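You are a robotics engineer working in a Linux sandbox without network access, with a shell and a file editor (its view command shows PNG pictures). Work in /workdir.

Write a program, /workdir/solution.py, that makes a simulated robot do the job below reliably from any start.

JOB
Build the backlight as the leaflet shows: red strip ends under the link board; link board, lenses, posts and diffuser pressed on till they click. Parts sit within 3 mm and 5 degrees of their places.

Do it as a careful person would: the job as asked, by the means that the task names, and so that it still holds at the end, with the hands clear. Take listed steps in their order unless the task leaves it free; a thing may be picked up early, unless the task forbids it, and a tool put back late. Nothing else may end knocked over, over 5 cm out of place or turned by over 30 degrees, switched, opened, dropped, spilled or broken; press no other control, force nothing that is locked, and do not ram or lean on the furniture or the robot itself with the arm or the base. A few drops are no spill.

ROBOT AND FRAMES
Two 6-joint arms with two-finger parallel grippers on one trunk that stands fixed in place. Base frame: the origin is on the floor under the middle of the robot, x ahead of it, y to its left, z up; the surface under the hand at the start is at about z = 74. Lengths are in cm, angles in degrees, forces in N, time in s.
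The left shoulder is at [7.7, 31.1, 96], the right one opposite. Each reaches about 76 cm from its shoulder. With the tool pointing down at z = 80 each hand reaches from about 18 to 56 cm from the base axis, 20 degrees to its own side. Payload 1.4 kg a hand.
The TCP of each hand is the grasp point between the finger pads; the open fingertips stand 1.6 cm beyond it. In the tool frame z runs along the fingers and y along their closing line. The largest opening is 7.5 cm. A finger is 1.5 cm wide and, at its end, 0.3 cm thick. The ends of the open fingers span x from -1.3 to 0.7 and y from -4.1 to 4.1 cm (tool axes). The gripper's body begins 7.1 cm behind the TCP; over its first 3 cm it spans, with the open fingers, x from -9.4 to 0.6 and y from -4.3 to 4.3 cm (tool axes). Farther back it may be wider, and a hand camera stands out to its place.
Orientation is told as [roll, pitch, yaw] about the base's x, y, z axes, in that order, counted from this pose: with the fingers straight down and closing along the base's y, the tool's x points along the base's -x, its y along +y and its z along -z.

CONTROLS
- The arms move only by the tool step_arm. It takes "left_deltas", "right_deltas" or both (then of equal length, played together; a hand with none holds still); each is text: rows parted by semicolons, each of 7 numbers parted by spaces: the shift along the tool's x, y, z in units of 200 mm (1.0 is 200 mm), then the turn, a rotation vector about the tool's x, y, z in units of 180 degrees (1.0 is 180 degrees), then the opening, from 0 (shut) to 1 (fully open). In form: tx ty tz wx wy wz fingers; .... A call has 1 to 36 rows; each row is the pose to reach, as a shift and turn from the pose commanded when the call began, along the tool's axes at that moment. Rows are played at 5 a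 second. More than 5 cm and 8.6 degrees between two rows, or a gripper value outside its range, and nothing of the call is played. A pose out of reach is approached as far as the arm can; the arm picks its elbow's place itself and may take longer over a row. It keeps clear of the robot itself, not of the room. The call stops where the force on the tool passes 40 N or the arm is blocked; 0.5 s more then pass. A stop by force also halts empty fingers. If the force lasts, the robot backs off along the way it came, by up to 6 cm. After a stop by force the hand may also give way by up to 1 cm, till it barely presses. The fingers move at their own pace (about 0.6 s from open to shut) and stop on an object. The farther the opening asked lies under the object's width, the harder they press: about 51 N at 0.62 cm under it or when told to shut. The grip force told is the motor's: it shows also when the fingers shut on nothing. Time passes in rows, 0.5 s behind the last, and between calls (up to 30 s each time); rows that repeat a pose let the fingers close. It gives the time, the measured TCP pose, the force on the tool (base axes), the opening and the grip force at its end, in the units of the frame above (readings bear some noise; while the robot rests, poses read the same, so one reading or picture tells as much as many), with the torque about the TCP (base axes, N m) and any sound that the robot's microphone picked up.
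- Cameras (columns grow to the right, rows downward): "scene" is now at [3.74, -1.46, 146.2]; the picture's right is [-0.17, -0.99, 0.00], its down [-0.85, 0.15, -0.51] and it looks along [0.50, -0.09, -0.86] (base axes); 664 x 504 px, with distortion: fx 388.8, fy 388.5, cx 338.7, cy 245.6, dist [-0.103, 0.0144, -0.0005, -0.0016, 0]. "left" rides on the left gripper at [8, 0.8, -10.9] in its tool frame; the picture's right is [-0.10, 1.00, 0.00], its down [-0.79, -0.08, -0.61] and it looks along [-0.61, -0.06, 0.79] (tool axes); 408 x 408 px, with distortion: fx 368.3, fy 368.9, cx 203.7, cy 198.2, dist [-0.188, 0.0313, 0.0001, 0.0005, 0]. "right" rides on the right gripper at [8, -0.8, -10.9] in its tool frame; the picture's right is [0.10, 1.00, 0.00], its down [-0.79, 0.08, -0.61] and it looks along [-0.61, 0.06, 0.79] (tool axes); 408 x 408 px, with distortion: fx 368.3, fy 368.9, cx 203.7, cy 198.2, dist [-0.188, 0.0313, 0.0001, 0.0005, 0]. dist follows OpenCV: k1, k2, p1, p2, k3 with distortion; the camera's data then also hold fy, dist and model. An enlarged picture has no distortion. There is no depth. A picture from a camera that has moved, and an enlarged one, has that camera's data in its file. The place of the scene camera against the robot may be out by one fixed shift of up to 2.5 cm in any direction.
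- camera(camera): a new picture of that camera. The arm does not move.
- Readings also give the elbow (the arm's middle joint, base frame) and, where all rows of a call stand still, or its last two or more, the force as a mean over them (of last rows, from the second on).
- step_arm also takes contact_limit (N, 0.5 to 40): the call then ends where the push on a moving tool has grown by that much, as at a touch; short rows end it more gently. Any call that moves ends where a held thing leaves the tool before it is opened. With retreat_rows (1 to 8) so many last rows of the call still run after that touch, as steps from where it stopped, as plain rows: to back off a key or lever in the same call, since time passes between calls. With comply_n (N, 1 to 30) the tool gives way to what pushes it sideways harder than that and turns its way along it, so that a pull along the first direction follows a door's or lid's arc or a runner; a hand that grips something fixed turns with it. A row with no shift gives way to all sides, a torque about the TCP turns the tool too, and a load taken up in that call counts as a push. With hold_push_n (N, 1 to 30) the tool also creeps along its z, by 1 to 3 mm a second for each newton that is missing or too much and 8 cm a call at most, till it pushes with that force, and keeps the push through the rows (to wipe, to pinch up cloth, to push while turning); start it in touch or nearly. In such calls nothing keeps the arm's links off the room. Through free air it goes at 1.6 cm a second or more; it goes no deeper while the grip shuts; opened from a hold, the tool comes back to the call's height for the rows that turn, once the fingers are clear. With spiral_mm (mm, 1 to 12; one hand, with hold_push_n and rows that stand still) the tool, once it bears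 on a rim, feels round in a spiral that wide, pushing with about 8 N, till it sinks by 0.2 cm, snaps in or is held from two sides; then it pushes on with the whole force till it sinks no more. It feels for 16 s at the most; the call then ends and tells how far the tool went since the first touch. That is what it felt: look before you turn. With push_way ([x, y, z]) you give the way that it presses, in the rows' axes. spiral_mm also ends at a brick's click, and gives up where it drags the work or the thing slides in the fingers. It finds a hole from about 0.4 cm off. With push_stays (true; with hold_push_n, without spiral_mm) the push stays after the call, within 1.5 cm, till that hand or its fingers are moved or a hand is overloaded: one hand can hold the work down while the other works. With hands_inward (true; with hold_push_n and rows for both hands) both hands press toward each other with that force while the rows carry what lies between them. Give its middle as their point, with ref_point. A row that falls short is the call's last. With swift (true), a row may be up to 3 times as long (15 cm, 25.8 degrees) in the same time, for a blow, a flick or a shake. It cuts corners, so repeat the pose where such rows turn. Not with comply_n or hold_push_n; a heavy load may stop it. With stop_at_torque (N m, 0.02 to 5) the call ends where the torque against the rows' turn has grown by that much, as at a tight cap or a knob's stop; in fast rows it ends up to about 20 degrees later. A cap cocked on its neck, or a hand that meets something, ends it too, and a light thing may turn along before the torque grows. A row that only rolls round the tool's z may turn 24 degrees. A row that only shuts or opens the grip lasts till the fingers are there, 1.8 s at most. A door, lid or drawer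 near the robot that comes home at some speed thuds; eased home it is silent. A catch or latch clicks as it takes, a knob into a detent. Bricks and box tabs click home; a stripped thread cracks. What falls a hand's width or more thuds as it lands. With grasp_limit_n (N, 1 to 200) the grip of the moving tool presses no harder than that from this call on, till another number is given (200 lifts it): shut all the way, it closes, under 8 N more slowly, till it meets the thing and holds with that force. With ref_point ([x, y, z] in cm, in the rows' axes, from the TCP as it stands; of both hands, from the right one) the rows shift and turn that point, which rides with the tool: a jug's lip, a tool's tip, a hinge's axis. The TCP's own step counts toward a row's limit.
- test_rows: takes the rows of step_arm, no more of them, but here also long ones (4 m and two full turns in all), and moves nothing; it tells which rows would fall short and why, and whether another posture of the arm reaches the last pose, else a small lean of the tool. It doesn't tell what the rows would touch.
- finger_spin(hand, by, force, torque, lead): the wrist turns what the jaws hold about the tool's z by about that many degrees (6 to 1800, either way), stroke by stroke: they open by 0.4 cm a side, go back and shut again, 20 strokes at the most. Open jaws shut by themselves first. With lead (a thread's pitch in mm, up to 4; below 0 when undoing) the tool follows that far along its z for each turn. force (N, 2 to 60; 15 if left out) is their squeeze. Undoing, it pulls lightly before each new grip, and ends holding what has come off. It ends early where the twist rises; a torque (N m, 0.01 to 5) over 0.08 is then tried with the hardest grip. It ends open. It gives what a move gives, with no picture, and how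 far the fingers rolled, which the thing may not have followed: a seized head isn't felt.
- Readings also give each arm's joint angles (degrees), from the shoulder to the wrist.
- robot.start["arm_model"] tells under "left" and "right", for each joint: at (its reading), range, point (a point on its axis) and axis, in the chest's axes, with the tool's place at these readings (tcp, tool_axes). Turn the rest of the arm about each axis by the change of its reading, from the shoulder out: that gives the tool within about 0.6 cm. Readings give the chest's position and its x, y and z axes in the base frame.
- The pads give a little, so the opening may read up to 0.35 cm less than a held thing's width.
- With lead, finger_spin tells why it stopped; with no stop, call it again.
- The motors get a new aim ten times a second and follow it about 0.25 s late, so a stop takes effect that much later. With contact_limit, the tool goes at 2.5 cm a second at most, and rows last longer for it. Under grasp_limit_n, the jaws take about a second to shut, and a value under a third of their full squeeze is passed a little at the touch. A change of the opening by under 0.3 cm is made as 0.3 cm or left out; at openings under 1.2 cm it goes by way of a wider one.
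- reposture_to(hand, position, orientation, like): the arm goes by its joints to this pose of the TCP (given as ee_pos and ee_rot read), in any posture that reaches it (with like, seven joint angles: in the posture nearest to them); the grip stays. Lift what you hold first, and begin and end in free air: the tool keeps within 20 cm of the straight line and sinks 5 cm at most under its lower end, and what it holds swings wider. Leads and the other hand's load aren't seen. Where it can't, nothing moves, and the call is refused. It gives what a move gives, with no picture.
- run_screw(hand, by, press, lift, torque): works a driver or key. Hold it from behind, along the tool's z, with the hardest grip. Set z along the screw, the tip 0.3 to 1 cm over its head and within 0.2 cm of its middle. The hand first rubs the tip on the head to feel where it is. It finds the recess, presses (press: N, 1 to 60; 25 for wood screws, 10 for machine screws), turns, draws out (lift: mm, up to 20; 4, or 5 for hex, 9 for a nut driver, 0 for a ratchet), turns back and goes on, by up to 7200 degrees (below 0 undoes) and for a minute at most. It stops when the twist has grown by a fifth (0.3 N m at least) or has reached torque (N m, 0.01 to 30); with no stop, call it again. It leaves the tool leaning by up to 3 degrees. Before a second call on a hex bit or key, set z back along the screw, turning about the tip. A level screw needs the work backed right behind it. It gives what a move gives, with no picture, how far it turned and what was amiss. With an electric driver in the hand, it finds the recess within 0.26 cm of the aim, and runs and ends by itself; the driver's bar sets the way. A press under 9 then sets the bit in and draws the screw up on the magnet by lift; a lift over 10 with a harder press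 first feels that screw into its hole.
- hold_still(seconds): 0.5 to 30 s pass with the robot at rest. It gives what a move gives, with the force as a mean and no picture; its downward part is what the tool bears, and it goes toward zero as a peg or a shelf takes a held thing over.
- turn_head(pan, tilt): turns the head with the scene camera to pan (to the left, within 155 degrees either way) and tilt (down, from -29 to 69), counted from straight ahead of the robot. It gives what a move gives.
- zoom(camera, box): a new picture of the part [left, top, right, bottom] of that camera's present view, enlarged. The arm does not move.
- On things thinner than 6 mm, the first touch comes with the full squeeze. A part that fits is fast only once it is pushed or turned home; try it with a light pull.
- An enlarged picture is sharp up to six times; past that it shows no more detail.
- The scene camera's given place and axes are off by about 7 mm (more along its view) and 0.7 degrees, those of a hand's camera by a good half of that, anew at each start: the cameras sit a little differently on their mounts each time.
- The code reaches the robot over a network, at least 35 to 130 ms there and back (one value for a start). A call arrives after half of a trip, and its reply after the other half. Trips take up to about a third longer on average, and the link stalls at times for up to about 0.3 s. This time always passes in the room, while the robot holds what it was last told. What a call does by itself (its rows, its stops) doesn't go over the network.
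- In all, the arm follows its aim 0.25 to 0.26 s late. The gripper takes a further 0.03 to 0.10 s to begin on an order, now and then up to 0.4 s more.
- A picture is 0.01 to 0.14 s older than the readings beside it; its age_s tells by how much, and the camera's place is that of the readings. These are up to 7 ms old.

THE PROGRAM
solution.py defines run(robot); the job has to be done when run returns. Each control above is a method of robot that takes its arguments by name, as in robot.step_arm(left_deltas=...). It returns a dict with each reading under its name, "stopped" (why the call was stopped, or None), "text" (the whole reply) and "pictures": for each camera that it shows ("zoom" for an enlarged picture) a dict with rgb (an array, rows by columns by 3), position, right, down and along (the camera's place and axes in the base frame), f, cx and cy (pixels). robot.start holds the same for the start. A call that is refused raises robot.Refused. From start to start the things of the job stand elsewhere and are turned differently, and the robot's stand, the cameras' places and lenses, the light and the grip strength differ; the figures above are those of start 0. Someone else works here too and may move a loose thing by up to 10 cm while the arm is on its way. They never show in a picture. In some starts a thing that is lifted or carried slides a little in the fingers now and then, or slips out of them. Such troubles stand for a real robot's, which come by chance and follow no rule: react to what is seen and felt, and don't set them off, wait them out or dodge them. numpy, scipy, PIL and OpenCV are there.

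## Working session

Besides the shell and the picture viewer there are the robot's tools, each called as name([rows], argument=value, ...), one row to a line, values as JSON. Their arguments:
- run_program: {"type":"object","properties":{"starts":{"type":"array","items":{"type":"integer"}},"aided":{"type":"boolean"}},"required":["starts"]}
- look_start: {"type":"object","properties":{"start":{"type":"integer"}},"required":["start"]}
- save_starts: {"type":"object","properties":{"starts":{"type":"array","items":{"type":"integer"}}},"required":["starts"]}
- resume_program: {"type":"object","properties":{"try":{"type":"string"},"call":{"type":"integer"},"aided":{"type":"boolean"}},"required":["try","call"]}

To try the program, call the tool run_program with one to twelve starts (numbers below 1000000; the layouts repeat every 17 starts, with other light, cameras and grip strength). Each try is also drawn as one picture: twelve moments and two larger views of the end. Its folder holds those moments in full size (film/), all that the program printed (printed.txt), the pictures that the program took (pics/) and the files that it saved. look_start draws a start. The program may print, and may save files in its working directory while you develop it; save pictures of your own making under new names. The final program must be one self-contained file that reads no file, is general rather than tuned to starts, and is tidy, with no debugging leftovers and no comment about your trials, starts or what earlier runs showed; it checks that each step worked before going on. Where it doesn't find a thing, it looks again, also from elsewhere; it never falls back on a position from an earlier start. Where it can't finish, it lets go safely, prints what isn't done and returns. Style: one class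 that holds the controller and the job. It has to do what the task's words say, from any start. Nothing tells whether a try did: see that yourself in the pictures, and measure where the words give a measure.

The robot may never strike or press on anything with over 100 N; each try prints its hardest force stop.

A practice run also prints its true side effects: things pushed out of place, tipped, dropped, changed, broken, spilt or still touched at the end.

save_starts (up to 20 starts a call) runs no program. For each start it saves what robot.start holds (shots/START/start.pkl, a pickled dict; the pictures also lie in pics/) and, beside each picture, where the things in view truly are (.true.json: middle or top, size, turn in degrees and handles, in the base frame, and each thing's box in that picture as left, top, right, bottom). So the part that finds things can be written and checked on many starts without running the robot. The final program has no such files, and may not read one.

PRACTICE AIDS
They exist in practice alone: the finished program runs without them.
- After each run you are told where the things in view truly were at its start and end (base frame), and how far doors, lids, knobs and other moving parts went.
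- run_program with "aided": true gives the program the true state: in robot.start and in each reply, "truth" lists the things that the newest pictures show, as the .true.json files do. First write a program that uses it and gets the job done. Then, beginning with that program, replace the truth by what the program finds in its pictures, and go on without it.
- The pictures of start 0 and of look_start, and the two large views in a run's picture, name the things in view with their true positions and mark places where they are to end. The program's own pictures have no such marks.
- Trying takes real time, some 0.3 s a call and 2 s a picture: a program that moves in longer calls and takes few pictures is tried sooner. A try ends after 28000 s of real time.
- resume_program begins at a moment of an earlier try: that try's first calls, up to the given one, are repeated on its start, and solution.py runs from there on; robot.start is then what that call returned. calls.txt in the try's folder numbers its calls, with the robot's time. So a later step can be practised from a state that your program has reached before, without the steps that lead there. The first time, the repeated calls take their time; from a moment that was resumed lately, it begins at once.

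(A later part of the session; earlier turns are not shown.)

```bash
cd /workdir; cat src/p3*
```

```text
# ---------------------------------------------------------------- the robot

FULL_OPENING = 7.5
STIFFNESS = np.array([1.3, 1.25, 1.5, 0.2, 0.2, 0.2])      # N m per degree
TRAIL = np.array([[0.16, 0.95, 0.33, 0.35, 0.37, 0.33], [0.18, 0.73, 0.3, 0.28, 0.37, 0.3]])    # of a joint, either way
# A joint truly stands off its reading by an offset, by flex under weight, by backlash, and by a drifting rest.
JOINT_ERROR_MEAN = np.array([[0] * 6, [0, 0.05, 0.05, 0.38, 0.2, 0], [0.13, 0.04, 0, 0.02, 0.05, 0.06], [0] * 6])
JOINT_ERROR_SPREAD = np.array([[0.7, 0.7, 0.9, 1.7, 1.4, 2.0], [0.01, 0.03, 0.08, 0.2, 0.5, 0.3],
                               [0.06, 0.03, 0.03, 0.04, 0.05, 0.06], [0.08, 0.06, 0.06, 0.12, 0.12, 0.15]])
BASE_SPREAD = np.array([0.9, 0.4, 0.5, 0.2, 0.6, 0.1])
# Doubts, as spreads of a pose: of a loose part that is not quite where it was, and of a held one.
ASTRAY = np.array([0.6, 0.6, 0.25, 6, 6, 10])
CREPT, SLID = np.array([0.03, 0.01, 0.03, 0.2, 0.6, 0.2]), np.array([0.35, 0.03, 0.35, 2, 10, 2])
DETOUR, DRAG = 8, 5.0    # cost of setting a part down on its way; length of a drag
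PARKED = {"left": pose((26, 43, 100), DOWN), "right": pose((18, -55, 100), spin(-60 * Z) @ DOWN)}
ASIDE = {"left": np.array([38, 30, 92.0]), "right": np.array([36, -50, 92.0])}    # where a hand waits with a part
CLEAR_SPOT = np.array([38.0, 0.0, 0.0])    # a path that would meet something is bent toward this spot
CRUISE, APPROACH = TABLE + 6, 4.6          # lowest height on the way across; height of the first look over a goal
SIGHT = np.array([-0.45, 0.0, 0.89])       # tool axes: where a hand camera sees well, just ahead of the fingers
TILES = [[u, v, u + 224, v + 170] for v in (100, 250) for u in (30, 235, 440)]    # of the scene camera's view


class Backlight:
    """Controller and job. One Kalman filter holds the errors of arms and cameras and the poses of all parts."""

    def __init__(self, robot):
        self.robot = robot
        self.reply = robot.start
        self.clicks = 0
        self.covariance = np.zeros((0, 0))
        self.nodes, self.numbers = [], itertools.count()
        self.head = self.pan = None
        self.ground = np.full(MAP_SIZE, TABLE, np.float32)
        self.bare, self.beyond = np.zeros((2, *MAP_SIZE), bool)
        self.arms = {hand: self.new_arm(hand) for hand in SIDE}
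        self.seats = seats()
        self.setbacks = []
        self.up_to_date = False

    def note(self, text):
        print(f"{self.reply['time_s']:4.0f} s  {text}")

    def call(self, control, **arguments):
        """Calls a control of the robot, keeps its readings and listens for clicks."""
        try:
            reply = getattr(self.robot, control)(**arguments)
        except self.robot.Refused as refusal:
            raise RuntimeError(f"{control} was refused: {refusal}") from refusal
        self.clicks += any(sound in str(reply.get("heard")) for sound in ("snap", "click"))
        if "left_ee_pos" in reply:
            self.reply = reply
        return reply

    # ------------------------------------------------------------ what is known

    def new_node(self, kind, covariance, **fields):
        old, size = len(self.covariance), len(covariance)
        self.covariance = np.pad(self.covariance, (0, size))
        self.covariance[old:, old:] = covariance
        node = Record(number=next(self.numbers), kind=kind, slots=np.arange(old, old + size), **fields)
        self.nodes.append(node)
        return node

    def new_thing(self, kind, local, spread, parent=None):
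        return self.new_node(kind, np.diag(np.square(spread)), local=local, parent=parent)

    def new_arm(self, hand):
        tool = self.read_tool(hand)
        joints = solve_joints(hand, tool)
        base = self.new_thing("base", pose(shoulder(hand)), BASE_SPREAD)
        arm = self.new_node("arm", np.diag(JOINT_ERROR_SPREAD.ravel() ** 2), hand=hand, parent=base, joints=joints,
                            aim=joints, aim_known=True, errors=JOINT_ERROR_MEAN.copy(), slack=np.zeros(6),
                            trail=TRAIL.copy(), opening=FULL_OPENING, grasp=None)
        arm.lens = prepare(self.robot.start["pictures"][hand])
        arm.mount = inverse(tool) @ arm.lens.told
        arm.camera = self.new_thing("camera", arm.mount, [0.3] * 3 + [0.35] * 3, arm)
        return arm

    def forget(self, node):
        keep = np.setdiff1d(np.arange(len(self.covariance)), node.slots)
        self.covariance = self.covariance[np.ix_(keep, keep)]
        self.nodes.remove(node)
        for other in self.nodes:
            other.slots = np.searchsorted(keep, other.slots)

    def loosen(self, node, spread):
        self.covariance[node.slots, node.slots] += np.square(spread)

    def reattach(self, thing, parent, where, spread):
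        """Gives a thing a new parent and a pose (in the base frame) that owes nothing to earlier pictures."""
        thing.parent, thing.local = parent, inverse(self.where(parent)) @ where
        self.covariance[thing.slots, :] = self.covariance[:, thing.slots] = 0
        self.loosen(thing, spread)

    def tie(self, thing, witness):
        """A thing on the table whose place was told by a camera or a hand shares that one's error."""
        point = thing.local[:3, 3]
        sight = point - self.where(witness)[:3, 3] if witness.kind == "camera" else Z
        rows = self.sensitivity(witness, point)
        rows[:3] -= np.outer(sight / sight[2], rows[2])
        rows[3:5] = 0
        shared = rows @ self.covariance
        self.covariance[thing.slots, :] += shared
        self.covariance[:, thing.slots] += shared.T
        self.covariance[np.ix_(thing.slots, thing.slots)] += shared @ rows.T

    def error_terms(self, arm, joints):
        return np.array([np.ones(6), weight_torques(arm.hand, joints), arm.slack, np.ones(6)])

    def joint_errors(self, arm, joints):
        return (arm.errors * self.error_terms(arm, joints)).sum(axis=0)

    def footing(self, arm):
        """Takes the arm's nominal poses to true ones."""
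        return arm.parent.local @ pose(-shoulder(arm.hand))

    def true_joints(self, arm, tools):
        return solve_joints(arm.hand, inverse(self.footing(arm)) @ tools)

    def motor_joints(self, arm, tool):
        """The joint readings at which the tool truly has this pose."""
        joints = self.true_joints(arm, tool)
        return joints - self.joint_errors(arm, joints)

    def where(self, node):
        if node is None:
            return np.eye(4)
        if node.kind == "arm":
            return self.footing(node) @ forward(node.hand, node.joints + self.joint_errors(node, node.joints))
        return self.where(node.parent) @ node.local

    def sensitivity(self, node, point):
        """How a node moves, as a twist about a point, with each unknown of the filter."""
        rows = np.zeros((6, len(self.covariance)))
        while node is not None:
            if node.kind == "arm":
                points, axes, _ = linkage(node.hand, node.joints + self.joint_errors(node, node.joints))
                columns = twist_columns(axes, carry(self.footing(node), points), point)
                rows[:, node.slots] = np.hstack([columns * term for term in self.error_terms(node, node.joints)])
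            else:
                axes = self.where(node.parent)[:3, :3]
                rows[:3, node.slots[:3]] = axes
                rows[:, node.slots[3:]] = twist_columns(axes.T, self.where(node)[:3, 3], point)
            node = node.parent
        return rows

    def absorb(self, fit):
        self.loosen(fit.node, fit.doubt)
        gain = self.covariance @ fit.sensitivity.T @ np.linalg.inv(np.eye(6) + fit.information @ fit.spread)
        change = gain @ fit.pull
        self.covariance -= gain @ fit.information @ fit.sensitivity @ self.covariance
        self.covariance = (self.covariance + self.covariance.T) / 2
        for node in self.nodes:
            if node.kind == "arm":
                node.errors += change[node.slots].reshape(4, 6)
            else:
                node.local = nudged(node.local, change[node.slots])

    # ------------------------------------------------------------ looking

    def things(self, *kinds):
        return [node for node in self.nodes if node.kind in (kinds or SHAPES)]

    def fingers(self, arm, nearer=0.0):
        half = self.reply[arm.hand + "_width"] / 2 - nearer
        return [(FINGERS[side], self.where(arm) @ pose(side * half * Y)) for side in (1, -1)]

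    def robot_shapes(self, camera):
        """The shapes of the robot that may hide something from a camera."""
        if camera is not self.head:
            return self.fingers(camera.parent, 0.04) + [(PALM, self.where(camera.parent))]
        found = [(PLATE, np.eye(4))]
        for arm in self.arms.values():
            points = carry(self.footing(arm), linkage(arm.hand, arm.joints)[0])
            found += [(limb, pose(a, swing(Z, b - a))) for limb, a, b in zip(LIMBS, points[1:], points[2:])]
            found += self.fingers(arm) + [(GRIPPER, self.where(arm))]
        return found

    def screens(self, picture, node):
        """The shapes that may stand between the camera and a thing."""
        eye, found = self.where(picture.camera)[:3, 3], self.robot_shapes(picture.camera)
        sight = unit(self.where(node)[:3, 3] - eye)
        for thing in self.things():
            body, where = SHAPES[thing.kind], self.where(thing)
            if thing is not node and norm(np.cross(where[:3, 3] - eye, sight)) < body.radius + SHAPES[node.kind].radius:
                found.append((body, where))
        return found

    def compare(self, picture, node, doubt=0, body=None, where=None):
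        """Matches a node with a picture; doubt is a spread added to its own for this search."""
        finger = body is not None
        body, where = (body, where) if finger else (SHAPES[node.kind], self.where(node))
        camera = self.where(picture.camera) @ picture.turned
        if not inside(picture, project(picture, carry(inverse(camera) @ where, body.edges[::5, :3]))).any():
            return None
        rows = self.sensitivity(node, where[:3, 3]) - self.sensitivity(picture.camera, where[:3, 3])
        doubt = np.zeros(len(node.slots)) + doubt
        own = rows[:, node.slots] * doubt
        spread = rows @ self.covariance @ rows.T + own @ own.T + np.diag([0.015] * 3 + [0.06] * 3) ** 2
        fit = match(picture, camera, body, where, spread, [] if finger else self.screens(picture, node))
        if fit:
            fit.node, fit.doubt, fit.sensitivity, fit.spread = node, doubt, rows, spread
        return fit

    def observe(self, picture, node, doubt=0, least=0.62, **finger):
        """Takes in what a picture shows of a node. Tells whether it is there, or None where it is out of sight."""
        fit = self.compare(picture, node, doubt, **finger)
        if not fit or fit.count < 24:
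            return None
        if fit.share < least or fit.surprise > 30:
            return False
        self.absorb(fit)
        return True

    def snap(self, arm, point=None, half=95):
        """A picture of a hand's camera: its whole view, or enlarged round a point."""
        if point is None:
            picture = self.call("camera", camera=arm.hand)["pictures"][arm.hand]
        else:
            pixel = project(arm.lens, carry(inverse(self.where(arm.camera)), point))
            pixel = np.clip(pixel, half, arm.lens.size - 1 - half).astype(int).tolist()
            box_ = [middle + side * half for side in (-1, 1) for middle in pixel]
            picture = self.call("zoom", camera=arm.hand, box=box_)["pictures"]["zoom"]
        picture = prepare(picture)
        picture.camera, picture.turned = arm.camera, np.eye(4)
        return picture

    def take_in(self, picture, *but):
        """Observes the things in a picture, the large ones first. Gives those that were seen."""
        order = sorted(self.things(), key=lambda thing: (thing is not self.pan, -SHAPES[thing.kind].radius))
        return [thing for thing in order if thing not in but and self.observe(picture, thing)]

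    # ------------------------------------------------------------ moving

    def read_tool(self, hand):
        turn = Rotation.from_euler("xyz", self.reply[hand + "_ee_rot"], degrees=True).as_matrix()
        return pose(self.reply[hand + "_ee_pos"], turn @ DOWN)

    def track(self, arm, joints):
        """Takes new joint readings: backlash is taken up, and the drifting errors lose their memory."""
        change = joints - arm.joints
        arm.joints, arm.slack = joints, np.clip(arm.slack - change / 0.2, -1, 1)
        kept = np.exp(-np.minimum(abs(change), 0.5) / 3 - norm(change) / 40)
        slots = arm.slots[-6:]
        arm.errors[-1] *= kept
        self.covariance[slots, :] *= kept[:, None]
        self.covariance[:, slots] *= kept
        self.covariance[slots, slots] += (1 - kept ** 2) * JOINT_ERROR_SPREAD[-1] ** 2

    def play(self, arm, path):
        """Plays joint aims, one to a row."""
        for first in range(0, len(path), 36):
            rows, back = path[first:first + 36], inverse(forward(arm.hand, arm.aim))
            steps = [back @ forward(arm.hand, joints) for joints in rows]
            numbers = [(*step[:3, 3] / 20, *spin_of(step) / 180, arm.opening / FULL_OPENING) for step in steps]
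            text = ";".join(" ".join(f"{number:.6f}" for number in row) for row in numbers)
            stop = self.call("step_arm", **{arm.hand + "_deltas": text})["stopped"]
            joints = solve_joints(arm.hand, self.read_tool(arm.hand))
            if len(rows) > 1:
                self.track(arm, joints - rows[-1] + rows[-2])
            self.track(arm, joints)
            arm.aim = rows[-1]
            if stop:
                arm.aim, arm.aim_known = joints, False
                raise RuntimeError(f"the {arm.hand} arm stopped: {stop}")

    def rows_along(self, arm, corners, pace=1.0):
        """Rows along a line of joint aims, easing in and out."""
        corners = np.array([arm.aim, *corners])
        tools = [forward(arm.hand, joints) for joints in corners]
        lengths = [max(norm(b[:3, 3] - a[:3, 3]) / 4.2, norm(spin_of(inverse(a) @ b)) / 7.4, abs(step).max() / 9, 1e-6)
                   for a, b, step in zip(tools, tools[1:], np.diff(corners, axis=0))]
        along = np.r_[0, np.cumsum(lengths)] / pace
        count = int(np.ceil(along[-1] + min(2, 3 * along[-1])))
        speeds = np.minimum(1, 0.35 * np.minimum(np.arange(count) + 1, count - np.arange(count)))
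        while speeds.sum() < along[-1] and count > 1:
            speeds = np.insert(speeds, len(speeds) // 2, 1)
        marks = np.cumsum(speeds) / speeds.sum() * along[-1]
        return list(np.array([np.interp(marks, along, column) for column in corners.T]).T)

    def reach(self, arm, goal, via=(), pace=1.0, free=True):
        """Brings the joint readings to a goal, aiming past it by what each joint trails."""
        before, last_leg = arm.joints, goal - (via[-1] if len(via) else arm.joints)
        way = (last_leg > 0).astype(int)
        ahead = arm.trail[way, range(6)]
        aim = np.where(abs(last_leg) > 0.04, goal + np.sign(last_leg) * ahead, goal if len(via) else arm.aim)
        rows = self.rows_along(arm, np.clip([*via, aim], JOINT_LOW + 0.3, JOINT_HIGH - 0.3), pace)
        self.play(arm, rows + rows[-1:])
        if free and not len(via):
            slid = (arm.joints - before) * np.sign(last_leg) > 0.08
            surplus = np.clip((arm.aim - arm.joints) * np.sign(last_leg), -0.3, TRAIL[0] + 0.7) - ahead
            arm.trail[way, range(6)] += np.where(slid, 0.3 * surplus, 0.6 * np.maximum(surplus, 0) * (abs(last_leg) > 0.04))

    def glide(self, arm, tool, pace=0.6, free=True):
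        """A straight move of the tool to a true pose."""
        start = self.where(arm)
        twist = twist_to(tool, start)
        count = int(norm(twist[:3]) / 3)
        via = [self.motor_joints(arm, nudged(start, twist * k / (count + 1))) for k in range(1, count + 1)]
        self.reach(arm, self.motor_joints(arm, tool), via, pace, free)

    def bulk(self, arm):
        """Points round a hand and what it holds, in the tool's frame."""
        if not arm.grasp:
            return hand_points(arm.opening)
        thing = arm.grasp.thing
        return np.vstack([hand_points(arm.grasp.width), carry(thing.local, SHAPES[thing.kind].points)])

    def travel(self, arm, tool):
        """Up, across and down to a true pose, round the robot's plate and the tall things."""
        self.regain_aim(arm)
        start, goal = self.true_joints(arm, np.array([self.where(arm), tool]))
        count, points = int(abs(goal - start).max() / 6) + 1, self.bulk(arm)
        step = twist_to(tool, self.where(arm))
        if norm(step * (1, 1, 0, 0.2, 0.2, 0.2)) < 2:
            return self.glide(arm, tool) if norm(step) > 0.01 else None
        tools = self.footing(arm) @ [forward(arm.hand, joints) for joints in np.linspace(start, goal, count + 1)]
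        tools[:, 2, 3] = np.linspace(tools[0, 2, 3], tools[-1, 2, 3], count + 1)
        lifts = np.maximum(CRUISE - carry_each(tools, points)[..., 2].min(axis=1), 0)
        tools[:, 2, 3] += lifts
        ways, bends = unit((CLEAR_SPOT - tools[:, :3, 3]) * (1, 0.5, 0)), np.zeros(count + 1)
        for _ in range(14):
            bent = shifted(tools, ways * bends[:, None])
            bends[1:-1] += (hits_plate(bent, points) | (clearance(self.ground, bent, points) < 0))[1:-1]
        bends[1:-1] = np.max([bends[1:-1] + 1.5 * (bends[1:-1] > 0), bends[:-2] - 1, bends[2:] - 1], axis=0)
        via = [self.motor_joints(arm, step) for step in shifted(tools, ways * bends[:, None])]
        return self.reach(arm, self.motor_joints(arm, tool), via[int(lifts[0] < 0.3):len(via) - int(lifts[-1] < 0.3)])

    def park(self, arm):
        """Takes a hand out of the way of the other one and of the scene camera."""
        now, goal = self.where(arm), PARKED[arm.hand]
        if arm.grasp:
            turn = heading(ASIDE[arm.hand] - shoulder(arm.hand)) - SIDE[arm.hand] * arm.joints[0]
            goal = pose(ASIDE[arm.hand], spin(turn * Z) @ now[:3, :3])
        if norm(goal[:3, 3] - now[:3, 3]) > 4:
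            self.travel(arm, goal)

    def go(self, arm, tool):
        """Travels to a true pose, with the other hand out of the way."""
        for other in self.arms.values():
            if other is not arm:
                self.park(other)
        self.travel(arm, tool)

    def regain_aim(self, arm):
        """After a stop the robot's own aim is unknown; a move by joints, in free air, sets it anew."""
        if not arm.aim_known:
            joints = np.clip(arm.joints, JOINT_LOW + 2, JOINT_HIGH - 2)
            tool = shifted(forward(arm.hand, joints), 0.5 * Z)
            turn = Rotation.from_matrix(tool[:3, :3] @ DOWN).as_euler("xyz", degrees=True)
            self.call("reposture_to", hand=arm.hand, position=tool[:3, 3].tolist(), orientation=turn.tolist(),
                      like=list(self.reply[arm.hand + "_joint angles"]))
            arm.aim, arm.aim_known = solve_joints(arm.hand, tool), True
            self.track(arm, solve_joints(arm.hand, self.read_tool(arm.hand)))

    def grip(self, arm, opening, rows=4):
        arm.opening = float(np.clip(opening, 0, FULL_OPENING))
        self.play(arm, [arm.aim] * rows)
        return self.reply[arm.hand + "_width"]

    def levers(self, arm, point):
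        points, axes, _ = linkage(arm.hand, arm.joints + self.joint_errors(arm, arm.joints))
        return twist_columns(axes, carry(self.footing(arm), points), point)

    def trim(self, arm, point, shift, turn):
        """A small level shift of a point and a turn about the vertical, by the wrist alone."""
        rows = self.levers(arm, point)[[0, 1, 5], 3:] * [[1], [1], [0.1]]
        change = np.linalg.solve(rows.T @ rows + 1e-4 * np.eye(3), rows.T @ (shift[0], shift[1], 0.1 * turn))
        self.reach(arm, arm.joints + np.r_[0, 0, 0, change])

    def loaded(self, arm, force):
        """How far the soft joints must aim past their places for the fingertips to press down with a force."""
        lever = self.levers(arm, carry(self.where(arm), 1.3 * Z))[2]
        bends = -force * lever * 180 / np.pi / 100 / STIFFNESS
        return bends + np.clip(bends, -TRAIL[0], TRAIL[1])

    def push(self, arm, force, rows=3):
        path = self.rows_along(arm, [arm.joints + self.loaded(arm, force)], 0.5)
        self.play(arm, path + path[-1:] * rows)
```

```bash
cd /workdir; sed -n 290,466p src/p1_geom.py; sed -n 1,40p src/p2_models.py
```

```text
    first, second = (sight * edges[:, 6:9]).sum(axis=1), (sight * edges[:, 9:12]).sum(axis=1)
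    rim = (first > 0) != (second > 0)
    index = np.flatnonzero(rim | ((np.minimum(first, second) > 0.2) & (edges[:, 15] > 0)))
    view = inverse(camera)
    index = index[inside(picture, project(picture, carry(view @ where, edges[index, :3])))]
    for screen, place in [(body, where), *screens]:
        back = inverse(place)
        index = index[~hidden_by(screen, carry(back, camera[:3, 3]), carry(back @ where, edges[index, :3]))]
    edges, rim = edges[index], rim[index]
    points = carry(where, edges[:, :3])
    pixels = project(picture, carry(view, points))
    slope = np.stack([project(picture, carry(view, points + 0.01 * axis)) - pixels for axis in (X, Y, Z)], -1) * 100
    tangent = unit(np.einsum("nij,nj->ni", slope, edges[:, 3:6] @ where[:3, :3].T))
    normal = tangent[:, ::-1] * (1, -1)
    outward = np.einsum("nij,nj->ni", slope, (edges[:, 6:9] + edges[:, 9:12]) @ where[:3, :3].T)
    normal *= np.where((normal * outward).sum(axis=1) < 0, -1, 1)[:, None]
    turning = np.radians(np.cross((points - where[:3, 3])[:, None], slope))
    return Record(index=index, pixels=pixels, normal=normal, rim=rim, shade=edges[:, 12:15] * rim[:, None],
                  motion=np.concatenate([slope, turning], axis=2))


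def rough_match(picture, line, spread):
    """Best twist on a lattice over the likely ones, and the spread that the lattice leaves."""
    pick = np.unique(np.linspace(0, len(line.pixels) - 1, 140).astype(int))
    pixels, normal, shade, motion = line.pixels[pick], line.normal[pick], line.shade[pick], line.motion[pick]
    root = np.linalg.cholesky(spread + 1e-10 * np.eye(6))
    power, ways = np.linalg.eigh(root.T @ np.einsum("nij,nik->jk", motion, motion) @ root / len(pick))
    reach, ways = np.sqrt(np.maximum(power, 1e-9)), root @ ways
    step = 1.5
    while np.prod(2 * (3 * reach / step + 0.3).astype(int) + 1.0) > 14000:
        step *= 1.15
    counts = (3 * reach / step + 0.3).astype(int)
    lattice = np.stack(np.meshgrid(*[np.arange(-n, n + 1) * step / r for n, r in zip(counts, reach)]), -1).reshape(-1, 6)
    lattice = lattice[norm(lattice) < 3.3]
    twists = lattice @ ways.T
    spots = pixels.astype(np.float32) + (twists @ motion.reshape(-1, 6).T).astype(np.float32).reshape(len(twists), -1, 2)
    cell = max(1.0, 0.6 * step)
    low = np.clip(spots.min(axis=(0, 1)), 0, picture.size - 2) - cell
    cells = ((np.clip(spots.max(axis=(0, 1)), 1, picture.size) - low) / cell).astype(int) + 3
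    cell, cells = (cell, cells) if cells.prod() < 20000 else (2 * cell, cells // 2 + 2)
    grid = low + cell * np.stack(np.meshgrid(np.arange(cells[0]), np.arange(cells[1])), -1)
    (left, top), (right, bottom) = np.maximum(low - 2 * step, 0).astype(int), (grid[-1, -1] + 2 * step).astype(int)
    smooth = sample(cv2.GaussianBlur(picture.tone[top:bottom, left:right], (0, 0), 0.5 * step), grid - (left, top))
    down, right = (g.reshape(-1, 3) * max(step, 2.5) / cell for g in np.gradient(smooth, axis=(0, 1)))
    nx, ny = normal.astype(np.float32).T[:, :, None]
    signed = np.hstack([shade * nx, shade * ny]).astype(np.float32) @ np.hstack([right, down]).T
    tensor = np.stack([right * right, 2 * right * down, down * down]).sum(axis=2)
    response = np.where(shade.any(axis=1)[:, None], signed, np.sqrt(abs(np.hstack([nx * nx, nx * ny, ny * ny]) @ tensor)))
    response = np.clip(response, -0.05, None)
    response /= abs(response) + 0.15
    response[:, ~inside(picture, grid).ravel()] = 0.1
    at = np.clip((spots - low.astype(np.float32)) / cell + 0.5, 0, cells - 1).astype(np.int32)
    score = response[np.arange(len(pick)), at[..., 1] * cells[0] + at[..., 0]].mean(axis=1)
    best = np.argmax(score - 0.004 * (lattice ** 2).sum(axis=1))
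    return twists[best], (ways * np.minimum(1, 0.55 * step / reach) ** 2) @ ways.T, step


def edge_offsets(picture, line, width):
    """How far outward of each outline point its edge lies, and how clear that edge is."""
    steps = np.arange(-5, 5.1, 0.5)
    profile = sample(picture.smooth, line.pixels[:, None] + steps[:, None] * line.normal[:, None])
    profile /= profile.mean(axis=1, keepdims=True)
    change, steps = profile[:, 2:] - profile[:, :-2], steps[1:-1]
    response = np.where(line.shade.any(axis=1)[:, None], (change * line.shade[:, None]).sum(axis=2), norm(change))
    before, middle, after = response[:, :-2], response[:, 1:-1], response[:, 2:]
    merit = np.where((middle >= before) & (middle > after), np.sqrt(np.maximum(middle, 0)), 0)
    merit *= np.exp(-0.5 * (steps[1:-1] / width) ** 2)
    at = np.arange(len(merit)), merit.argmax(axis=1)
    bend = np.minimum(before[at] + after[at] - 2 * middle[at], -1e-6)
    offsets = steps[1:-1][at[1]] + 0.5 * np.clip(0.5 * (before[at] - after[at]) / bend, -0.5, 0.5)
    return offsets, np.clip((middle[at] - 0.012) / 0.04, 0, 1) * (merit[at] > 0)


def match(picture, camera, body, where, spread, screens=()):
    """Lays a shape on the edges in a picture, starting from a pose with a given spread.

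    Gives the twist to the best pose, the information that the picture holds
    about it, and the share of the outline that found an edge.
    """
    twist, left = np.zeros(6), spread
    for _ in range(4):
        line = outline(picture, camera, body, nudged(where, twist), screens)
        if len(line.pixels) < 8:
            return None
        change, left, step = rough_match(picture, line, left)
        twist = twist + change
        if step < 1.6:
            break
    prior = np.linalg.inv(spread + 1e-10 * np.eye(6))
    for width in (2.5, 1.8, 1.3, 1.0):
        line = outline(picture, camera, body, nudged(where, twist), screens)
        if len(line.pixels) < 8:
            return None
        offsets, clear = edge_offsets(picture, line, width)
        # The seventh unknown is how much blur swells the whole outline.
        rows = np.c_[np.einsum("ni,nij->nj", line.normal, line.motion), line.rim]
        misses = offsets
        for _ in range(3):
            weights = clear / (1 + (misses / (0.5 * width)) ** 2) * min(2.0, 200 / len(rows))
            normal_matrix, pull = rows.T @ (rows * weights[:, None]), rows.T @ (weights * offsets)
            normal_matrix[6, 6] += 1 / 0.35 ** 2
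            change = np.linalg.solve(normal_matrix + np.pad(prior, (0, 1)), pull - np.r_[prior @ twist, 0])
            misses = offsets - rows @ change
        twist = twist + change[:6]
    information = normal_matrix[:6, :6] - np.outer(normal_matrix[6, :6], normal_matrix[6, :6]) / normal_matrix[6, 6]
    tolerance = np.clip(0.035 * picture.focal[0] / norm(where[:3, 3] - camera[:3, 3]), 1, 1.8)
    found = clear * (abs(misses) < tolerance) * (abs(offsets) < tolerance + 0.8)
    return Record(twist=twist, information=information, pull=(information + prior) @ twist, share=np.average(found, weights=0.3 + 0.7 * line.rim),
                  count=len(found), surprise=twist @ prior @ twist, found=found, line=line)


def balanced(picture):
    """A picture's colours, scaled so that the blue table always looks the same."""
    red, green, blue = picture.rgb[::4, ::4].reshape(-1, 3).T
    table = (blue > 1.22 * green) & (green > 1.3 * red) & (blue > 70)
    if table.mean() < 0.04:
        return picture.rgb
    colour = np.median([red[table], green[table], blue[table]], axis=1)
    return picture.rgb * np.float32(110 / colour[1] * ((0.64, 1, 1.39) / (colour / colour[1])) ** 0.6)


def from_above(pictures, camera, low, high, cell):
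    """Pictures of one camera, redrawn as if it looked straight down: a plan of the table between two corners."""
    axes = np.diag([1.0, -1.0, -1.0])
    size = np.ceil((np.array(high) - low) / cell).astype(int)
    spots = np.dstack(np.broadcast_arrays(low[0] + cell * np.arange(size[0]), high[1] - cell * np.arange(size[1])[:, None], TABLE))
    rays = carry(inverse(camera), spots[::4, ::4])
    knots = np.dstack(np.meshgrid(np.arange(size[0]), np.arange(size[1]))) / 4
    rgb, total = np.zeros((*size[::-1], 3), np.float32), np.zeros(size[::-1], np.float32)
    for picture in pictures:
        pixels = sample(project(picture, rays).astype(np.float32), knots)
        weight = np.clip(np.minimum(pixels, picture.size - 1 - pixels).min(axis=-1), 0, 30).astype(np.float32)
        weight[-4:] = weight[:, -4:] = 0
        rgb += sample(balanced(picture), pixels) * weight[..., None]
        total += weight
    x, y, z = camera[:3, 3]
    plan = prepare({"rgb": rgb / np.maximum(total, 1e-6)[..., None], "position": (x, y, z), "right": X, "down": -Y,
                    "along": -Z, "f": (z - TABLE) / cell, "cx": (x - low[0]) / cell, "cy": (high[1] - y) / cell})
    plan.turned, plan.cell = pose(axes=camera[:3, :3].T @ axes), cell
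    plan.seen &= total > 5
    return plan


def colours(rgb):
    """Masks of the colours that tell the things apart, in a balanced picture."""
    red, green, blue = np.moveaxis(cv2.GaussianBlur(rgb, (0, 0), 0.8) + 1, -1, 0)
    warm, cool = red / green, blue / green
    plain = (abs(warm - 0.95) < 0.2) & (abs(cool - 1.04) < 0.13)
    return {"blue": (cool > 1.24) & (warm < 0.8), "plain": plain, "light": (red > 100) & (cool < 1.17),
            "white": plain & (green > 180), "dark": (green > 8) & (green < 90) & (cool < 1.2) & (abs(warm - 1) < 0.25),
            "red": warm > 2, "green": (warm < 0.75) & (cool < 0.9), "wood": (warm > 1.04) & (warm < 1.5) & (cool < 0.8)}


def pattern_peaks(masks, cell, pattern, step, count):
    """The best places of a pattern of coloured rectangles in a plan: score, pixel and yaw."""
    reach = max(np.hypot(max(map(abs, xs)), max(map(abs, ys))) for _, boxes in pattern for xs, ys in boxes) + 1.5
    coarse = max(1, round(reach / 40 / cell))
    half = int(reach / cell / coarse)
    xs, ys = np.meshgrid(*[np.arange(-half, half + 1) * cell * coarse] * 2)
    layers = [cv2.blur(masks[colour].astype(np.float32), (coarse, coarse), anchor=(0, 0))[::coarse, ::coarse]
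              for colour, _ in pattern]
    best, yaws = np.full(layers[0].shape, -1, np.float32), np.zeros(layers[0].shape)
    for yaw in np.arange(0, 360 if pattern[-1][0] == "red" else 180, step):
        along, across, _ = np.moveaxis(np.dstack([xs, -ys, 0 * xs]) @ spin(yaw * Z), -1, 0)
        score = 0
        for layer, (_, boxes) in zip(layers, pattern):
            out = np.min([np.maximum(np.maximum(a - along, along - b), np.maximum(c - across, across - d))
                          for (a, b), (c, d) in boxes], axis=0)
            core, ring = np.clip(0.5 - out / cell / coarse, 0, 1), (out > 0.5) & (out < 1.5)
            score = score + cv2.filter2D(layer, -1, np.float32(core / core.sum() - 0.8 * ring / ring.sum()) / len(pattern),
                                         borderType=cv2.BORDER_CONSTANT)
        yaws[score > best] = yaw
        best = np.maximum(best, score)
    for _ in range(count):
        _, score, _, spot = cv2.minMaxLoc(best)
        yield score, (np.array(spot) + 0.5) * coarse - 0.5, yaws[spot[::-1]]
        cv2.circle(best, spot, int(2.5 / cell / coarse), -1, -1)


# ---------------------------------------------------------------- the parts
# Every part has its origin under its middle. The pan's socket is at its -x
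# end and its label on its -y side; a strip's red end is at its -x end.

TABLE = 74.0
PAN_FLOOR, PAN_TOP, RIB_TOP, SOCKET_TOP = 0.42, 3.2, 1.08, 1.8
RIB_Y, SOCKET_X, SOCKET_Y = 4.21, -10.83, 1.7
STRIP_PINS, POST_PINS, LEDS = (-8.51, 7.02), (-5.01, 1.8, 8.62), (-5.97, -0.77, 4.42, 9.61)
STRIP_TOP, MAT_TOP = 0.18, 0.6
COVER_SPOTS = [(0, 0, 3.55), (0, 8.3, 4.45), (0, -8.3, 4.45), (13.3, 0, 4.45), (-13.3, 0, 4.45)]
FINGER_TIP = 1.6
PAD = np.array([(0.66, FINGER_TIP), (-0.5, FINGER_TIP), (-2.43, -0.8), (0.68, -0.8)])


def frame_sides(length, width, thickness):
    for side in (1, -1):
        yield span(0, length / 2), (side * (width / 2 - thickness), side * width / 2)
        yield (side * (length / 2 - thickness), side * length / 2), span(0, width / 2)


def hole(x, y, z, radius):
    return cone(x, y, span(z, 0.001), (radius, radius), DARK, shortest=0.05)


def pan_shape():
    solids = [box(span(0, 13.4), span(0, 8.4), (0, PAN_FLOOR)),
              box(span(SOCKET_X, 0.75), span(0, 2.45), (PAN_FLOOR, SOCKET_TOP), DARK)]
    for xs, ys in frame_sides(27, 17, 0.26):
        wall = box(xs, ys, (PAN_FLOOR, PAN_TOP - 0.01), DARK, shortest=5, step=0.7)
        wall.edges = wall.edges[(abs(wall.edges[:, :3]) < (13.49, 8.49, 1)).all(axis=1)]
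        solids += [wall, box(xs, ys, (PAN_TOP - 0.01, PAN_TOP), LIGHT, shortest=5, step=0.7)]
    for side in (1, -1):
        solids.append(box((-11.6, 11.2), span(side * RIB_Y, 0.55), (PAN_FLOOR, RIB_TOP)))
        solids.append(cone(SOCKET_X, side * SOCKET_Y, (SOCKET_TOP, SOCKET_TOP + 0.35), (0.245, 0.245), YELLOW))
        solids += [cone(x, side * RIB_Y, (RIB_TOP, RIB_TOP + 0.4), (0.2, 0.19), YELLOW) for x in STRIP_PINS]
    return shape(solids + [cone(x, 0, (PAN_FLOOR, PAN_FLOOR + 0.4), (0.255, 0.255), DARK) for x in POST_PINS])
```

```bash
cd /workdir; cat src/p4_find.py; cat src/p5_plan.py
```

```text
    # ------------------------------------------------------------ finding things

    def loose(self, *kinds):
        return [thing for thing in self.things(*kinds) if thing.parent is None]

    def missing(self, kind):
        return COUNT[kind] - len(self.things(kind))

    def heights(self, *but):
        """A map of how high things stand on the table."""
        heights = self.ground.copy()
        for thing in self.things():
            if thing not in but and thing.parent not in self.arms.values():
                stamp(heights, SHAPES[thing.kind], self.where(thing))
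        return heights

    def lens_of(self, picture):
        return self.where(picture.camera) @ picture.turned

    def spot(self, plan, pixels, height):
        """The points at a height that pixels of a plan show."""
        camera = self.lens_of(plan)
        rays = np.insert((pixels - plan.centre) / plan.focal, 2, 1, axis=-1) @ camera[:3, :3].T
        return camera[:3, 3] + rays * (height - camera[2, 3]) / rays[..., 2:]

    def table_spots(self, plan):
        return self.spot(plan, np.dstack(np.meshgrid(*map(np.arange, plan.size))), TABLE)

    def covered(self, plan, things, swell=0.0, shapes=()):
        """The pixels of a plan that some things, or other shapes, cover."""
        mask, view = np.zeros(plan.size[::-1], np.uint8), inverse(self.lens_of(plan))
        for body, where in [*shapes, *((SHAPES[thing.kind], self.where(thing)) for thing in things)]:
            paint(mask, plan, body, view @ where, swell / plan.cell)
        return mask > 0

    def plan_of(self, pictures, camera, low, high, cell):
        plan = from_above(pictures, self.where(camera), low, high, cell)
        plan.camera = camera
        plan.seen &= ~self.covered(plan, (), 0.1, self.robot_shapes(camera))
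        return plan

    def rests(self, plan, kind, pixel, anchor, axes, heights):
        """Guesses at a part, turned about like this, whose anchor point shows at a pixel: kind, pose and spread."""
        body, level = SHAPES[kind], TABLE + 0.5
        for _ in range(2):
            start = pose(self.spot(plan, pixel, level) - axes @ anchor, axes)
            level = carry(settle(body, start, heights), anchor)[2]
        poses = []
        for shift in 0.3 * np.array([0 * X, X, -X, Y, -Y]):
            where = settle(body, shifted(start, shift), heights)
            where = shifted(where, self.spot(plan, pixel, carry(where, anchor)[2]) - carry(where, anchor))
            if all(abs(carry(where, body.corners) - carry(other, body.corners))[:, 2].max() > 0.15 for other in poses):
                poses.append(where)
        play = 0.3 if len(poses) > 1 else 0.03 if level < TABLE + 0.9 and angle(poses[0][2, :3], axes[2]) < 8 else 0.08
        reach = np.maximum(abs((body.corners - body.middle) @ axes.T).max(axis=0), 0.9)
        spread = np.array([0.3, 0.3, play, *np.degrees(0.6 * play / reach[1::-1]), np.degrees(0.3 / reach.max())])
        return [(kind, where, spread) for where in poses]

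    def posit(self, plan, guess):
        """Enters a guess among the things. The pan is never entered twice: it is moved, with all that sits in it."""
        kind, where, spread = guess
        thing = self.pan if kind == "pan" and self.pan else self.new_thing(kind, where, spread)
        self.reattach(thing, None, where, spread)
        self.tie(thing, plan.camera)
        return thing

    def adopt(self, plan, guesses, least, enough=0.9):
        """Matches guesses with a plan, and keeps the best if that much of its outline is found."""
        best = None
        for guess in guesses:
            thing = self.posit(plan, guess)
            fit = self.compare(plan, thing)
            if thing is not self.pan:
                self.forget(thing)
            merit = fit.share - 0.004 * fit.surprise if fit and fit.count >= 24 else 0
            merit -= 0.14 * (guess[0] == "lens" and guess[1][2, 2] < 0.5)    # a lens seldom lies on its side
            self.log("guess", guess[0], guess[1][:3, 3], angle(guess[1][:3, 2], Z), merit)
            if merit > least:
                best, least = guess, merit
            if merit > enough:
                break
        if best is None:
            return None
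        thing = self.posit(plan, best)
        self.observe(plan, thing, least=0)
        return thing

    def large_guesses(self, plan, kind, pixel, yaw):
        height = PATTERNS[kind][0]
        if kind in ("pan", "mat", "rack"):
            place = self.spot(plan, pixel, TABLE + height) - height * Z
            for turn in (yaw, yaw + 180) if kind == "pan" else (yaw,):
                yield kind, pose(place, spin(turn * Z)), np.array([0.6, 0.6, 0.02, 0.08, 0.08, 2])
            return
        heights = self.heights(*self.loose("lens", "post"))
        for roll in (0, 90, -90, 180) if kind == "board" else (0,):
            yield from self.rests(plan, kind, pixel, height * Z, spin(yaw * Z) @ spin(roll * Y), heights)

    def find_large(self, plan, kind):
        """Looks for one more thing of a kind by its pattern of colours."""
        free = plan.seen & ~self.covered(plan, self.loose(kind) if kind != "pan" else (), 0.2)
        free &= ~self.covered(plan, [seat.thing for seat in self.seats if seat.thing and kind != "pan"], 0.2)
        masks = {name: mask & free for name, mask in colours(plan.rgb).items()}
        for score, pixel, yaw in pattern_peaks(masks, plan.cell, PATTERNS[kind][1], 4, 4):
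            self.log("peak", kind, score)
            if score > 0.2:
                thing = self.adopt(plan, self.large_guesses(plan, kind, pixel, yaw), 0.6, 0.9 + (kind == "pan"))
                if thing:
                    return thing
        return None

    def small_guesses(self, plan, blot, heights):
        """Ways in which a lens or a post may lie at a pale blot, the likeliest first."""
        sizes, ways = np.linalg.eigh(np.cov(blot.T))
        yaw = heading(ways[:, 1] * (1, -1))
        posts = [("post", yaw, 90), ("post", yaw + 180, 90), ("post", 0, 0)]
        lenses = [("lens", 0, 0), ("lens", yaw + 90, 90), ("lens", yaw - 90, 90)]
        for kind, turn, tilt in lenses + posts if sizes[1] < 1.9 * sizes[0] else posts + lenses:
            if self.missing(kind) > -2:
                axes = spin(turn * Z) @ spin(tilt * Y)
                yield from self.rests(plan, kind, blot.mean(axis=0), SHAPES[kind].middle, axes, heights)

    def find_small(self, plan):
        """Looks for lenses and posts among the pale blots of a plan."""
        scale, red = 1 / plan.cell, cv2.GaussianBlur(plan.rgb[..., 0], (0, 0), 0.08 / plan.cell)
        pale = red - cv2.morphologyEx(red, cv2.MORPH_OPEN, np.ones((int(2.6 * scale) | 1,) * 2, np.uint8)) > 45
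        floor = self.covered(plan, (), 0, [(PAN_MOUTH, self.where(self.pan))]) & plan.seen
        if floor.any():
            pale[floor] = red[floor] > 1.17 * np.percentile(red[floor], 65)
        pale &= (red > 115) & colours(plan.rgb)["plain"] & plan.seen & ~height_at(self.beyond, self.table_spots(plan))
        pale &= ~self.covered(plan, self.things("diffuser", "strip", "board", "lens", "post"), 0.2)
        pale = cv2.morphologyEx(pale.astype(np.uint8), cv2.MORPH_OPEN, disc(0.45 * scale))
        heights = cv2.morphologyEx(self.heights(*self.things("lens", "post")), cv2.MORPH_OPEN, np.ones((5, 5), np.uint8))
        for _ in range(25):
            _, density, _, peak = cv2.minMaxLoc(cv2.GaussianBlur(pale.astype(np.float32), (0, 0), 0.5 * scale))
            if density < 0.35:
                break
            near = cv2.circle(np.zeros_like(pale), peak, int(2 * scale), 1, -1) & pale
            labels = cv2.connectedComponents(near)[1]
            blot = np.argwhere(labels == labels[peak[::-1]] if labels[peak[::-1]] else near)[:, ::-1]
            self.log("blot", density, len(blot) / scale ** 2)
            thing = self.adopt(plan, self.small_guesses(plan, blot, heights), 0.66) if len(blot) < 8 * scale ** 2 else None
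            pale[self.covered(plan, [thing] if thing else (), 0.2)] = 0
            cv2.circle(pale, peak, int(0.9 * scale), 0, -1)

    def chart(self, plan):
        """Maps the bare table, what lies beyond it, and the tall things behind the parts."""
        masks = colours(plan.rgb)
        blue = cv2.morphologyEx(np.uint8(masks["blue"] & plan.seen), cv2.MORPH_OPEN, disc(9))
        rims = cv2.findContours(blue, cv2.RETR_EXTERNAL, cv2.CHAIN_APPROX_SIMPLE)[0]
        rims = [rim for rim in rims if cv2.contourArea(rim) * plan.cell ** 2 > 300]
        if not rims:
            raise RuntimeError("the table is not in view")
        table = cv2.fillConvexPoly(np.zeros_like(blue), cv2.convexHull(np.vstack(rims)), 1) > 0
        other = plan.seen & (blue == 0) & ~self.covered(plan, self.things(), 0.5, [(PAN_MOUTH, self.where(self.pan))])
        other = cv2.morphologyEx(other.astype(np.uint8), cv2.MORPH_OPEN, disc(2.5 / plan.cell))
        other = cv2.morphologyEx(other, cv2.MORPH_CLOSE, np.ones((int(4 / plan.cell) | 1,) * 2, np.uint8)) > 0
        spots = self.table_spots(plan)
        tall = other & ((spots[..., 0] > 52) | (spots[..., 1] > 46))
        floor = cv2.dilate(np.uint8(masks["light"] & plan.seen & ~table), disc(1 / plan.cell)) > 0
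        cells = np.dstack([*(MAP_CORNER[:, None, None] + CELL * np.indices(MAP_SIZE)), np.full(MAP_SIZE, TABLE)])
        pixels = np.clip(project(plan, carry(inverse(self.lens_of(plan)), cells)), 0, plan.size - 1).astype(int)
        self.bare, self.beyond, tall = (mask[pixels[..., 1], pixels[..., 0]]
                                        for mask in (table & ~other, tall | floor, tall))
        self.ground = np.float32(TABLE + 20 * tall)

    def overview(self):
        """A plan of the whole table from the scene camera, with the hands out of the way."""
        for arm in self.arms.values():
            self.park(arm)
        tiles = [prepare(self.call("zoom", camera="scene", box=tile)["pictures"]["zoom"]) for tile in TILES]
        self.head = self.head or self.new_thing("camera", tiles[0].told, [1.2] * 3 + [0.5] * 3)
        return self.plan_of(tiles, self.head, (14, -78), (84, 66), 0.1)

    def find_pan(self, plan):
        """Makes sure of the pan's place. Tells whether it is new."""
        if self.pan and self.observe(plan, self.pan, (0.05, 0.05, 0, 0, 0, 0.2), least=0.72) is not False:
            return False
        before = self.pan.local if self.pan else None
        pan = self.find_large(plan, "pan")
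        if not pan and before is None:
            raise RuntimeError("the pan is not in view")
        if not pan:
            self.posit(plan, ("pan", before, (0.3, 0.3, 0.02, 0.08, 0.08, 1)))
        self.pan = pan or self.pan
        return before is None or norm(twist_to(self.pan.local, before)[:2]) > 0.3

    def survey(self):
        """Brings the list of things in line with what the scene camera shows. Tells whether the pan has moved."""
        plan = self.overview()
        moved = self.find_pan(plan)
        for thing in self.loose():
            if thing is not self.pan and self.observe(plan, thing, least=0.8) is False:
                self.forget(thing)
        for kind in ("mat", "rack", "diffuser", "strip", "board"):
            while self.missing(kind) and self.find_large(plan, kind):
                pass
        if not self.holder():
            self.chart(plan)
        self.find_small(plan)
        self.up_to_date = True
        return moved

    def viewpoint(self, arm, target, turn):
        """The easiest tool pose, rolled by a turn, from which a hand's camera looks at a point."""
        tools, costs = [], []
        for lean, side, distance in itertools.product(range(-30, 41, 10), (-20, 0, 20), (23, 28, 34)):
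            axes = spin(heading(target - shoulder(arm.hand)) * Z) @ spin(-lean * Y) @ spin(side * X) @ spin(turn * Z) @ DOWN
            tools.append(pose(target - axes @ (distance * SIGHT + arm.mount[:3, 3]), axes))
            costs.append(distance / 4 + (angle(axes @ SIGHT, -Z) / 25) ** 2)
        tools, points = np.array(tools), hand_points(FULL_OPENING)
        costs += self.effort(arm, tools)
        costs[hits_plate(shifted(tools, -2 * X), points) | (clearance(self.ground, tools, points) < 7)] = np.inf
        return tools[costs.argmin()] if np.isfinite(costs.min()) else None

    def rummage(self, arm, picture, target):
        """Looks for parts that are not on the list in a picture of a hand's camera."""
        plan = self.plan_of([picture], arm.camera, target[:2] - 16, target[:2] + 16, 0.07)
        for kind in ("strip", "board"):
            if self.missing(kind):
                self.find_large(plan, kind)
        self.find_small(plan)

    def search(self, kind):
        """Looks over the table with the hands' cameras for a part that the scene camera does not show."""
        spots = [self.where(self.pan)[:3, 3]]
        spots += [np.array([x, y, TABLE]) for x in (24, 42, 58) for y in (-45, -25, -5, 15, 35)]
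        for target, turn in itertools.product(spots, (-70, 70)):
            arm = self.arms["left" if target[1] > 0 else "right"]
            tool = self.viewpoint(arm, target, turn)
            if tool is not None and not self.loose(kind):
                arm.opening = FULL_OPENING
                self.go(arm, tool)
                picture = self.snap(arm)
                self.take_in(picture)
                self.rummage(arm, picture, target)

    def calibrate(self, arm):
        """Learns an arm's errors from views of its own fingers and of the pan. Tells whether the pan was seen."""
        seen = 0
        for turn, opening in ((-60, 7.5), (60, 2), (0, 4.5)):
            tool = self.viewpoint(arm, self.where(self.pan)[:3, 3], turn)
            if tool is not None:
                arm.opening = opening
                self.go(arm, tool)
                picture = self.snap(arm)
                for finger in range(2):
                    body, where = self.fingers(arm)[finger]
                    self.observe(picture, arm, body=body, where=where)
                if self.observe(picture, self.pan):
                    seen += 1
                    self.take_in(picture, self.pan)
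        return seen > 1

    def log(self, *words):
        pass

    # ------------------------------------------------------------ planning

    def holder(self):
        return next((arm for arm in self.arms.values() if arm.grasp), None)

    def effort(self, arm, tools):
        return strain(arm.hand, self.true_joints(arm, tools), tools)

    def visit_costs(self, arm, tools, heights=None, points=None):
        """The cost of coming down to each tool pose: infinite where the hand can't, or would meet something."""
        costs = self.effort(arm, tools)
        index = np.flatnonzero(np.isfinite(costs))
        above = shifted(tools[index], APPROACH * Z)
        barred = hits_plate(tools[index], BODY_POINTS) | hits_plate(above, BODY_POINTS)
        barred |= joint_margin(self.true_joints(arm, above)) < 0.5
        if heights is not None:
            barred |= clearance(heights, tools[index], points) < -0.08
        costs[index[barred]] = np.inf
        for failed in self.setbacks:
            apart, alike = norm(tools[:, :3, 3] - failed[:3, 3]), (tools[:, :3, :3] * failed[:3, :3]).sum(axis=1)
            costs += 3 * (apart < 9) * (alike[:, 1] ** 2 > 0.9) + 3 * (apart < 2) * (alike[:, 2] > 0.98)
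        return costs

    def picks(self, thing, where):
        """The grasps that the arms can reach on a part that lies like this."""
        heights = self.heights(thing)
        found, options = grasps(thing.kind, where, heights), []
        in_the_way = (abs(carry(inverse(self.where(self.pan)), where[:3, 3])[:2]) < (14, 9)).all()
        for arm in self.arms.values() if found else ():
            costs = self.visit_costs(arm, where @ np.array([grasp.hold for grasp in found])) - 20 * in_the_way
            options += [Record(**vars(grasp), arm=arm, thing=thing, heights=heights, effort=grasp.cost + cost)
                        for grasp, cost in zip(found, costs) if np.isfinite(cost)]
        return options

    def seat_plan(self, grasp, seat):
        """The cost of taking a part to its seat with a grasp, and the best of the part's turns there."""
        ways = SYMMETRY[seat.kind]
        tools = self.where(self.pan) @ seat.local @ ways @ grasp.hold
        costs = 1.5 * self.visit_costs(grasp.arm, tools, grasp.heights, hand_points(grasp.width + 0.5, grasp.width))
        return costs.min(), ways[costs.argmin()]

    def free_places(self, seat, heights):
        """Places where a part may be left on its way to a seat, with a cost for each."""
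        heights = np.where(self.bare, heights, TABLE + 20)
        edges = cv2.morphologyEx(heights, cv2.MORPH_GRADIENT, np.ones((3, 3), np.uint8)) > 0.2
        room = cv2.distanceTransform(np.uint8(~edges), cv2.DIST_L2, 3) * CELL
        spots = MAP_CORNER + 10 * CELL * np.argwhere(self.bare[::10, ::10])
        goal = carry(self.where(self.pan), seat.local[:3, 3])
        next_hand = min(SIDE, key=lambda hand: norm(shoulder(hand) - goal))
        costs = ((norm(spots - shoulder(next_hand)[:2]) - 38) / 9) ** 2 + np.maximum(30 - spots[:, 0], 0)
        costs += 10 / np.clip(height_at(room, spots), 1, 6) if seat.kind in ROUND else 1
        best = np.argsort(costs)[:800]
        places = shifted(np.tile(turns(30), (len(best), 1, 1)), np.repeat(np.c_[spots[best], 0 * best], 12, axis=0))
        places[:, 2, 3] = beds(seat.kind, places, heights)
        safe = np.isfinite(places[:, 2, 3])
        return Record(poses=places[safe], costs=np.repeat(costs[best], 12)[safe])

    def rest_plans(self, grasp, places, limit=np.inf):
        """Ways to set a part down from a grasp, so that it stands better or lies nearer; the best first."""
        options = []
        for poise in poises(grasp.thing.kind, grasp.hold, grasp.width + 0.8)[:6]:
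            if poise.cost > limit:
                break
            tools, rests = places.poses @ poise.tool, places.poses @ poise.rest
            best = np.argsort(places.costs + self.visit_costs(grasp.arm, tools))[:150]
            costs = self.visit_costs(grasp.arm, tools[best], grasp.heights, hand_points(grasp.width + 0.8))
            options += [Record(tool=tools[k], rest=rests[k], flips=poise.flips, cost=cost + poise.cost + places.costs[k])
                        for k, cost in zip(best, costs) if np.isfinite(cost)]
        return sorted(options, key=lambda option: option.cost)

    def best_grasp(self, options, seat, by_stages=True):
        """The grasp that gets a part to a seat most easily, at once or by way of a resting place."""
        best, least, places = None, np.inf, {}
        options = sorted(options, key=lambda grasp: grasp.effort)
        for grasp in options:
            if grasp.effort < least:
                grasp.total = grasp.effort + self.seat_plan(grasp, seat)[0]
                best, least = (grasp, grasp.total) if grasp.total < least else (best, least)
        for grasp in options if by_stages else ():
            if grasp.effort + DETOUR < least:
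                key = grasp.thing.number
                places[key] = places.get(key) or self.free_places(seat, grasp.heights)
                plans = self.rest_plans(grasp, places[key], least - grasp.effort - DETOUR)
                if plans and grasp.effort + DETOUR + plans[0].cost < least:
                    best, least = grasp, grasp.effort + DETOUR + plans[0].cost
                    grasp.total = least
        return best

    def best_rest(self, grasp, seat):
        """The way to set a held part down from which it gets on best, or None."""
        tried = []
        for plan in self.rest_plans(grasp, self.free_places(seat, grasp.heights)):
            if all(norm(twist_to(plan.rest, other.rest) * (1, 1, 1, 0.1, 0.1, 0.06)) > 3.5 for other in tried):
                onward = self.best_grasp(self.picks(grasp.thing, plan.rest), seat, plan.flips > 0)
                plan.total = plan.cost + (onward.total if onward else 100)
                tried.append(plan)
            if len(tried) >= (4 if any(other.total < 100 for other in tried) else 10):
                break
        return min(tried, key=lambda plan: plan.total, default=None)

    def drag_plans(self, thing):
        """Ways to slide a part with the closed fingertips to where it can be pinched."""
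        body, where, points = SHAPES[thing.kind], self.where(thing), hand_points(0)
        heights, all_heights, middle = self.heights(thing), self.heights(), carry(where, body.middle)
        for degrees in range(0, 360, 30):
            way = spin(degrees * Z) @ X
            path = np.array([shifted(where, way * length) for length in np.linspace(0.5, DRAG, 10)])
            if clearance(heights, path, body.points).min() < -0.15 or not height_at(self.bare, middle + DRAG * way):
                continue
            onward = min((grasp.effort for grasp in self.picks(thing, path[-1])), default=np.inf)
            rear = min(((middle - carry(where, body.corners)) @ way).max(), 5)
            for arm in self.arms.values() if np.isfinite(onward) else ():
                tools, costs = [], []
                for lean, roll, back in itertools.product(range(-30, 67, 6), range(-90, 91, 45), (1.1, 0.5, 0.1, -0.3)):
                    axes = spin(heading(middle - shoulder(arm.hand)) * Z) @ spin(-lean * Y) @ spin(roll * Z) @ DOWN
                    tip = axes @ points[(points[:24] @ axes[2]).argmin()]
                    tools.append(pose(middle - (rear + back) * way - tip, axes))
                    costs.append(onward - 8 * back)
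                tools = np.array(tools)
                tools[:, 2, 3] -= np.minimum(clearance(all_heights, tools, points), clearance(heights, tools, points) - 0.25)
                costs += self.visit_costs(arm, tools) + self.visit_costs(arm, shifted(tools, DRAG * way), heights, points)
                costs[clearance(all_heights, shifted(tools, way), points) > 0.1] = np.inf
                if np.isfinite(costs.min()):
                    yield Record(arm=arm, thing=thing, way=way, cost=costs.min(), hold=inverse(where) @ tools[costs.argmin()])
```

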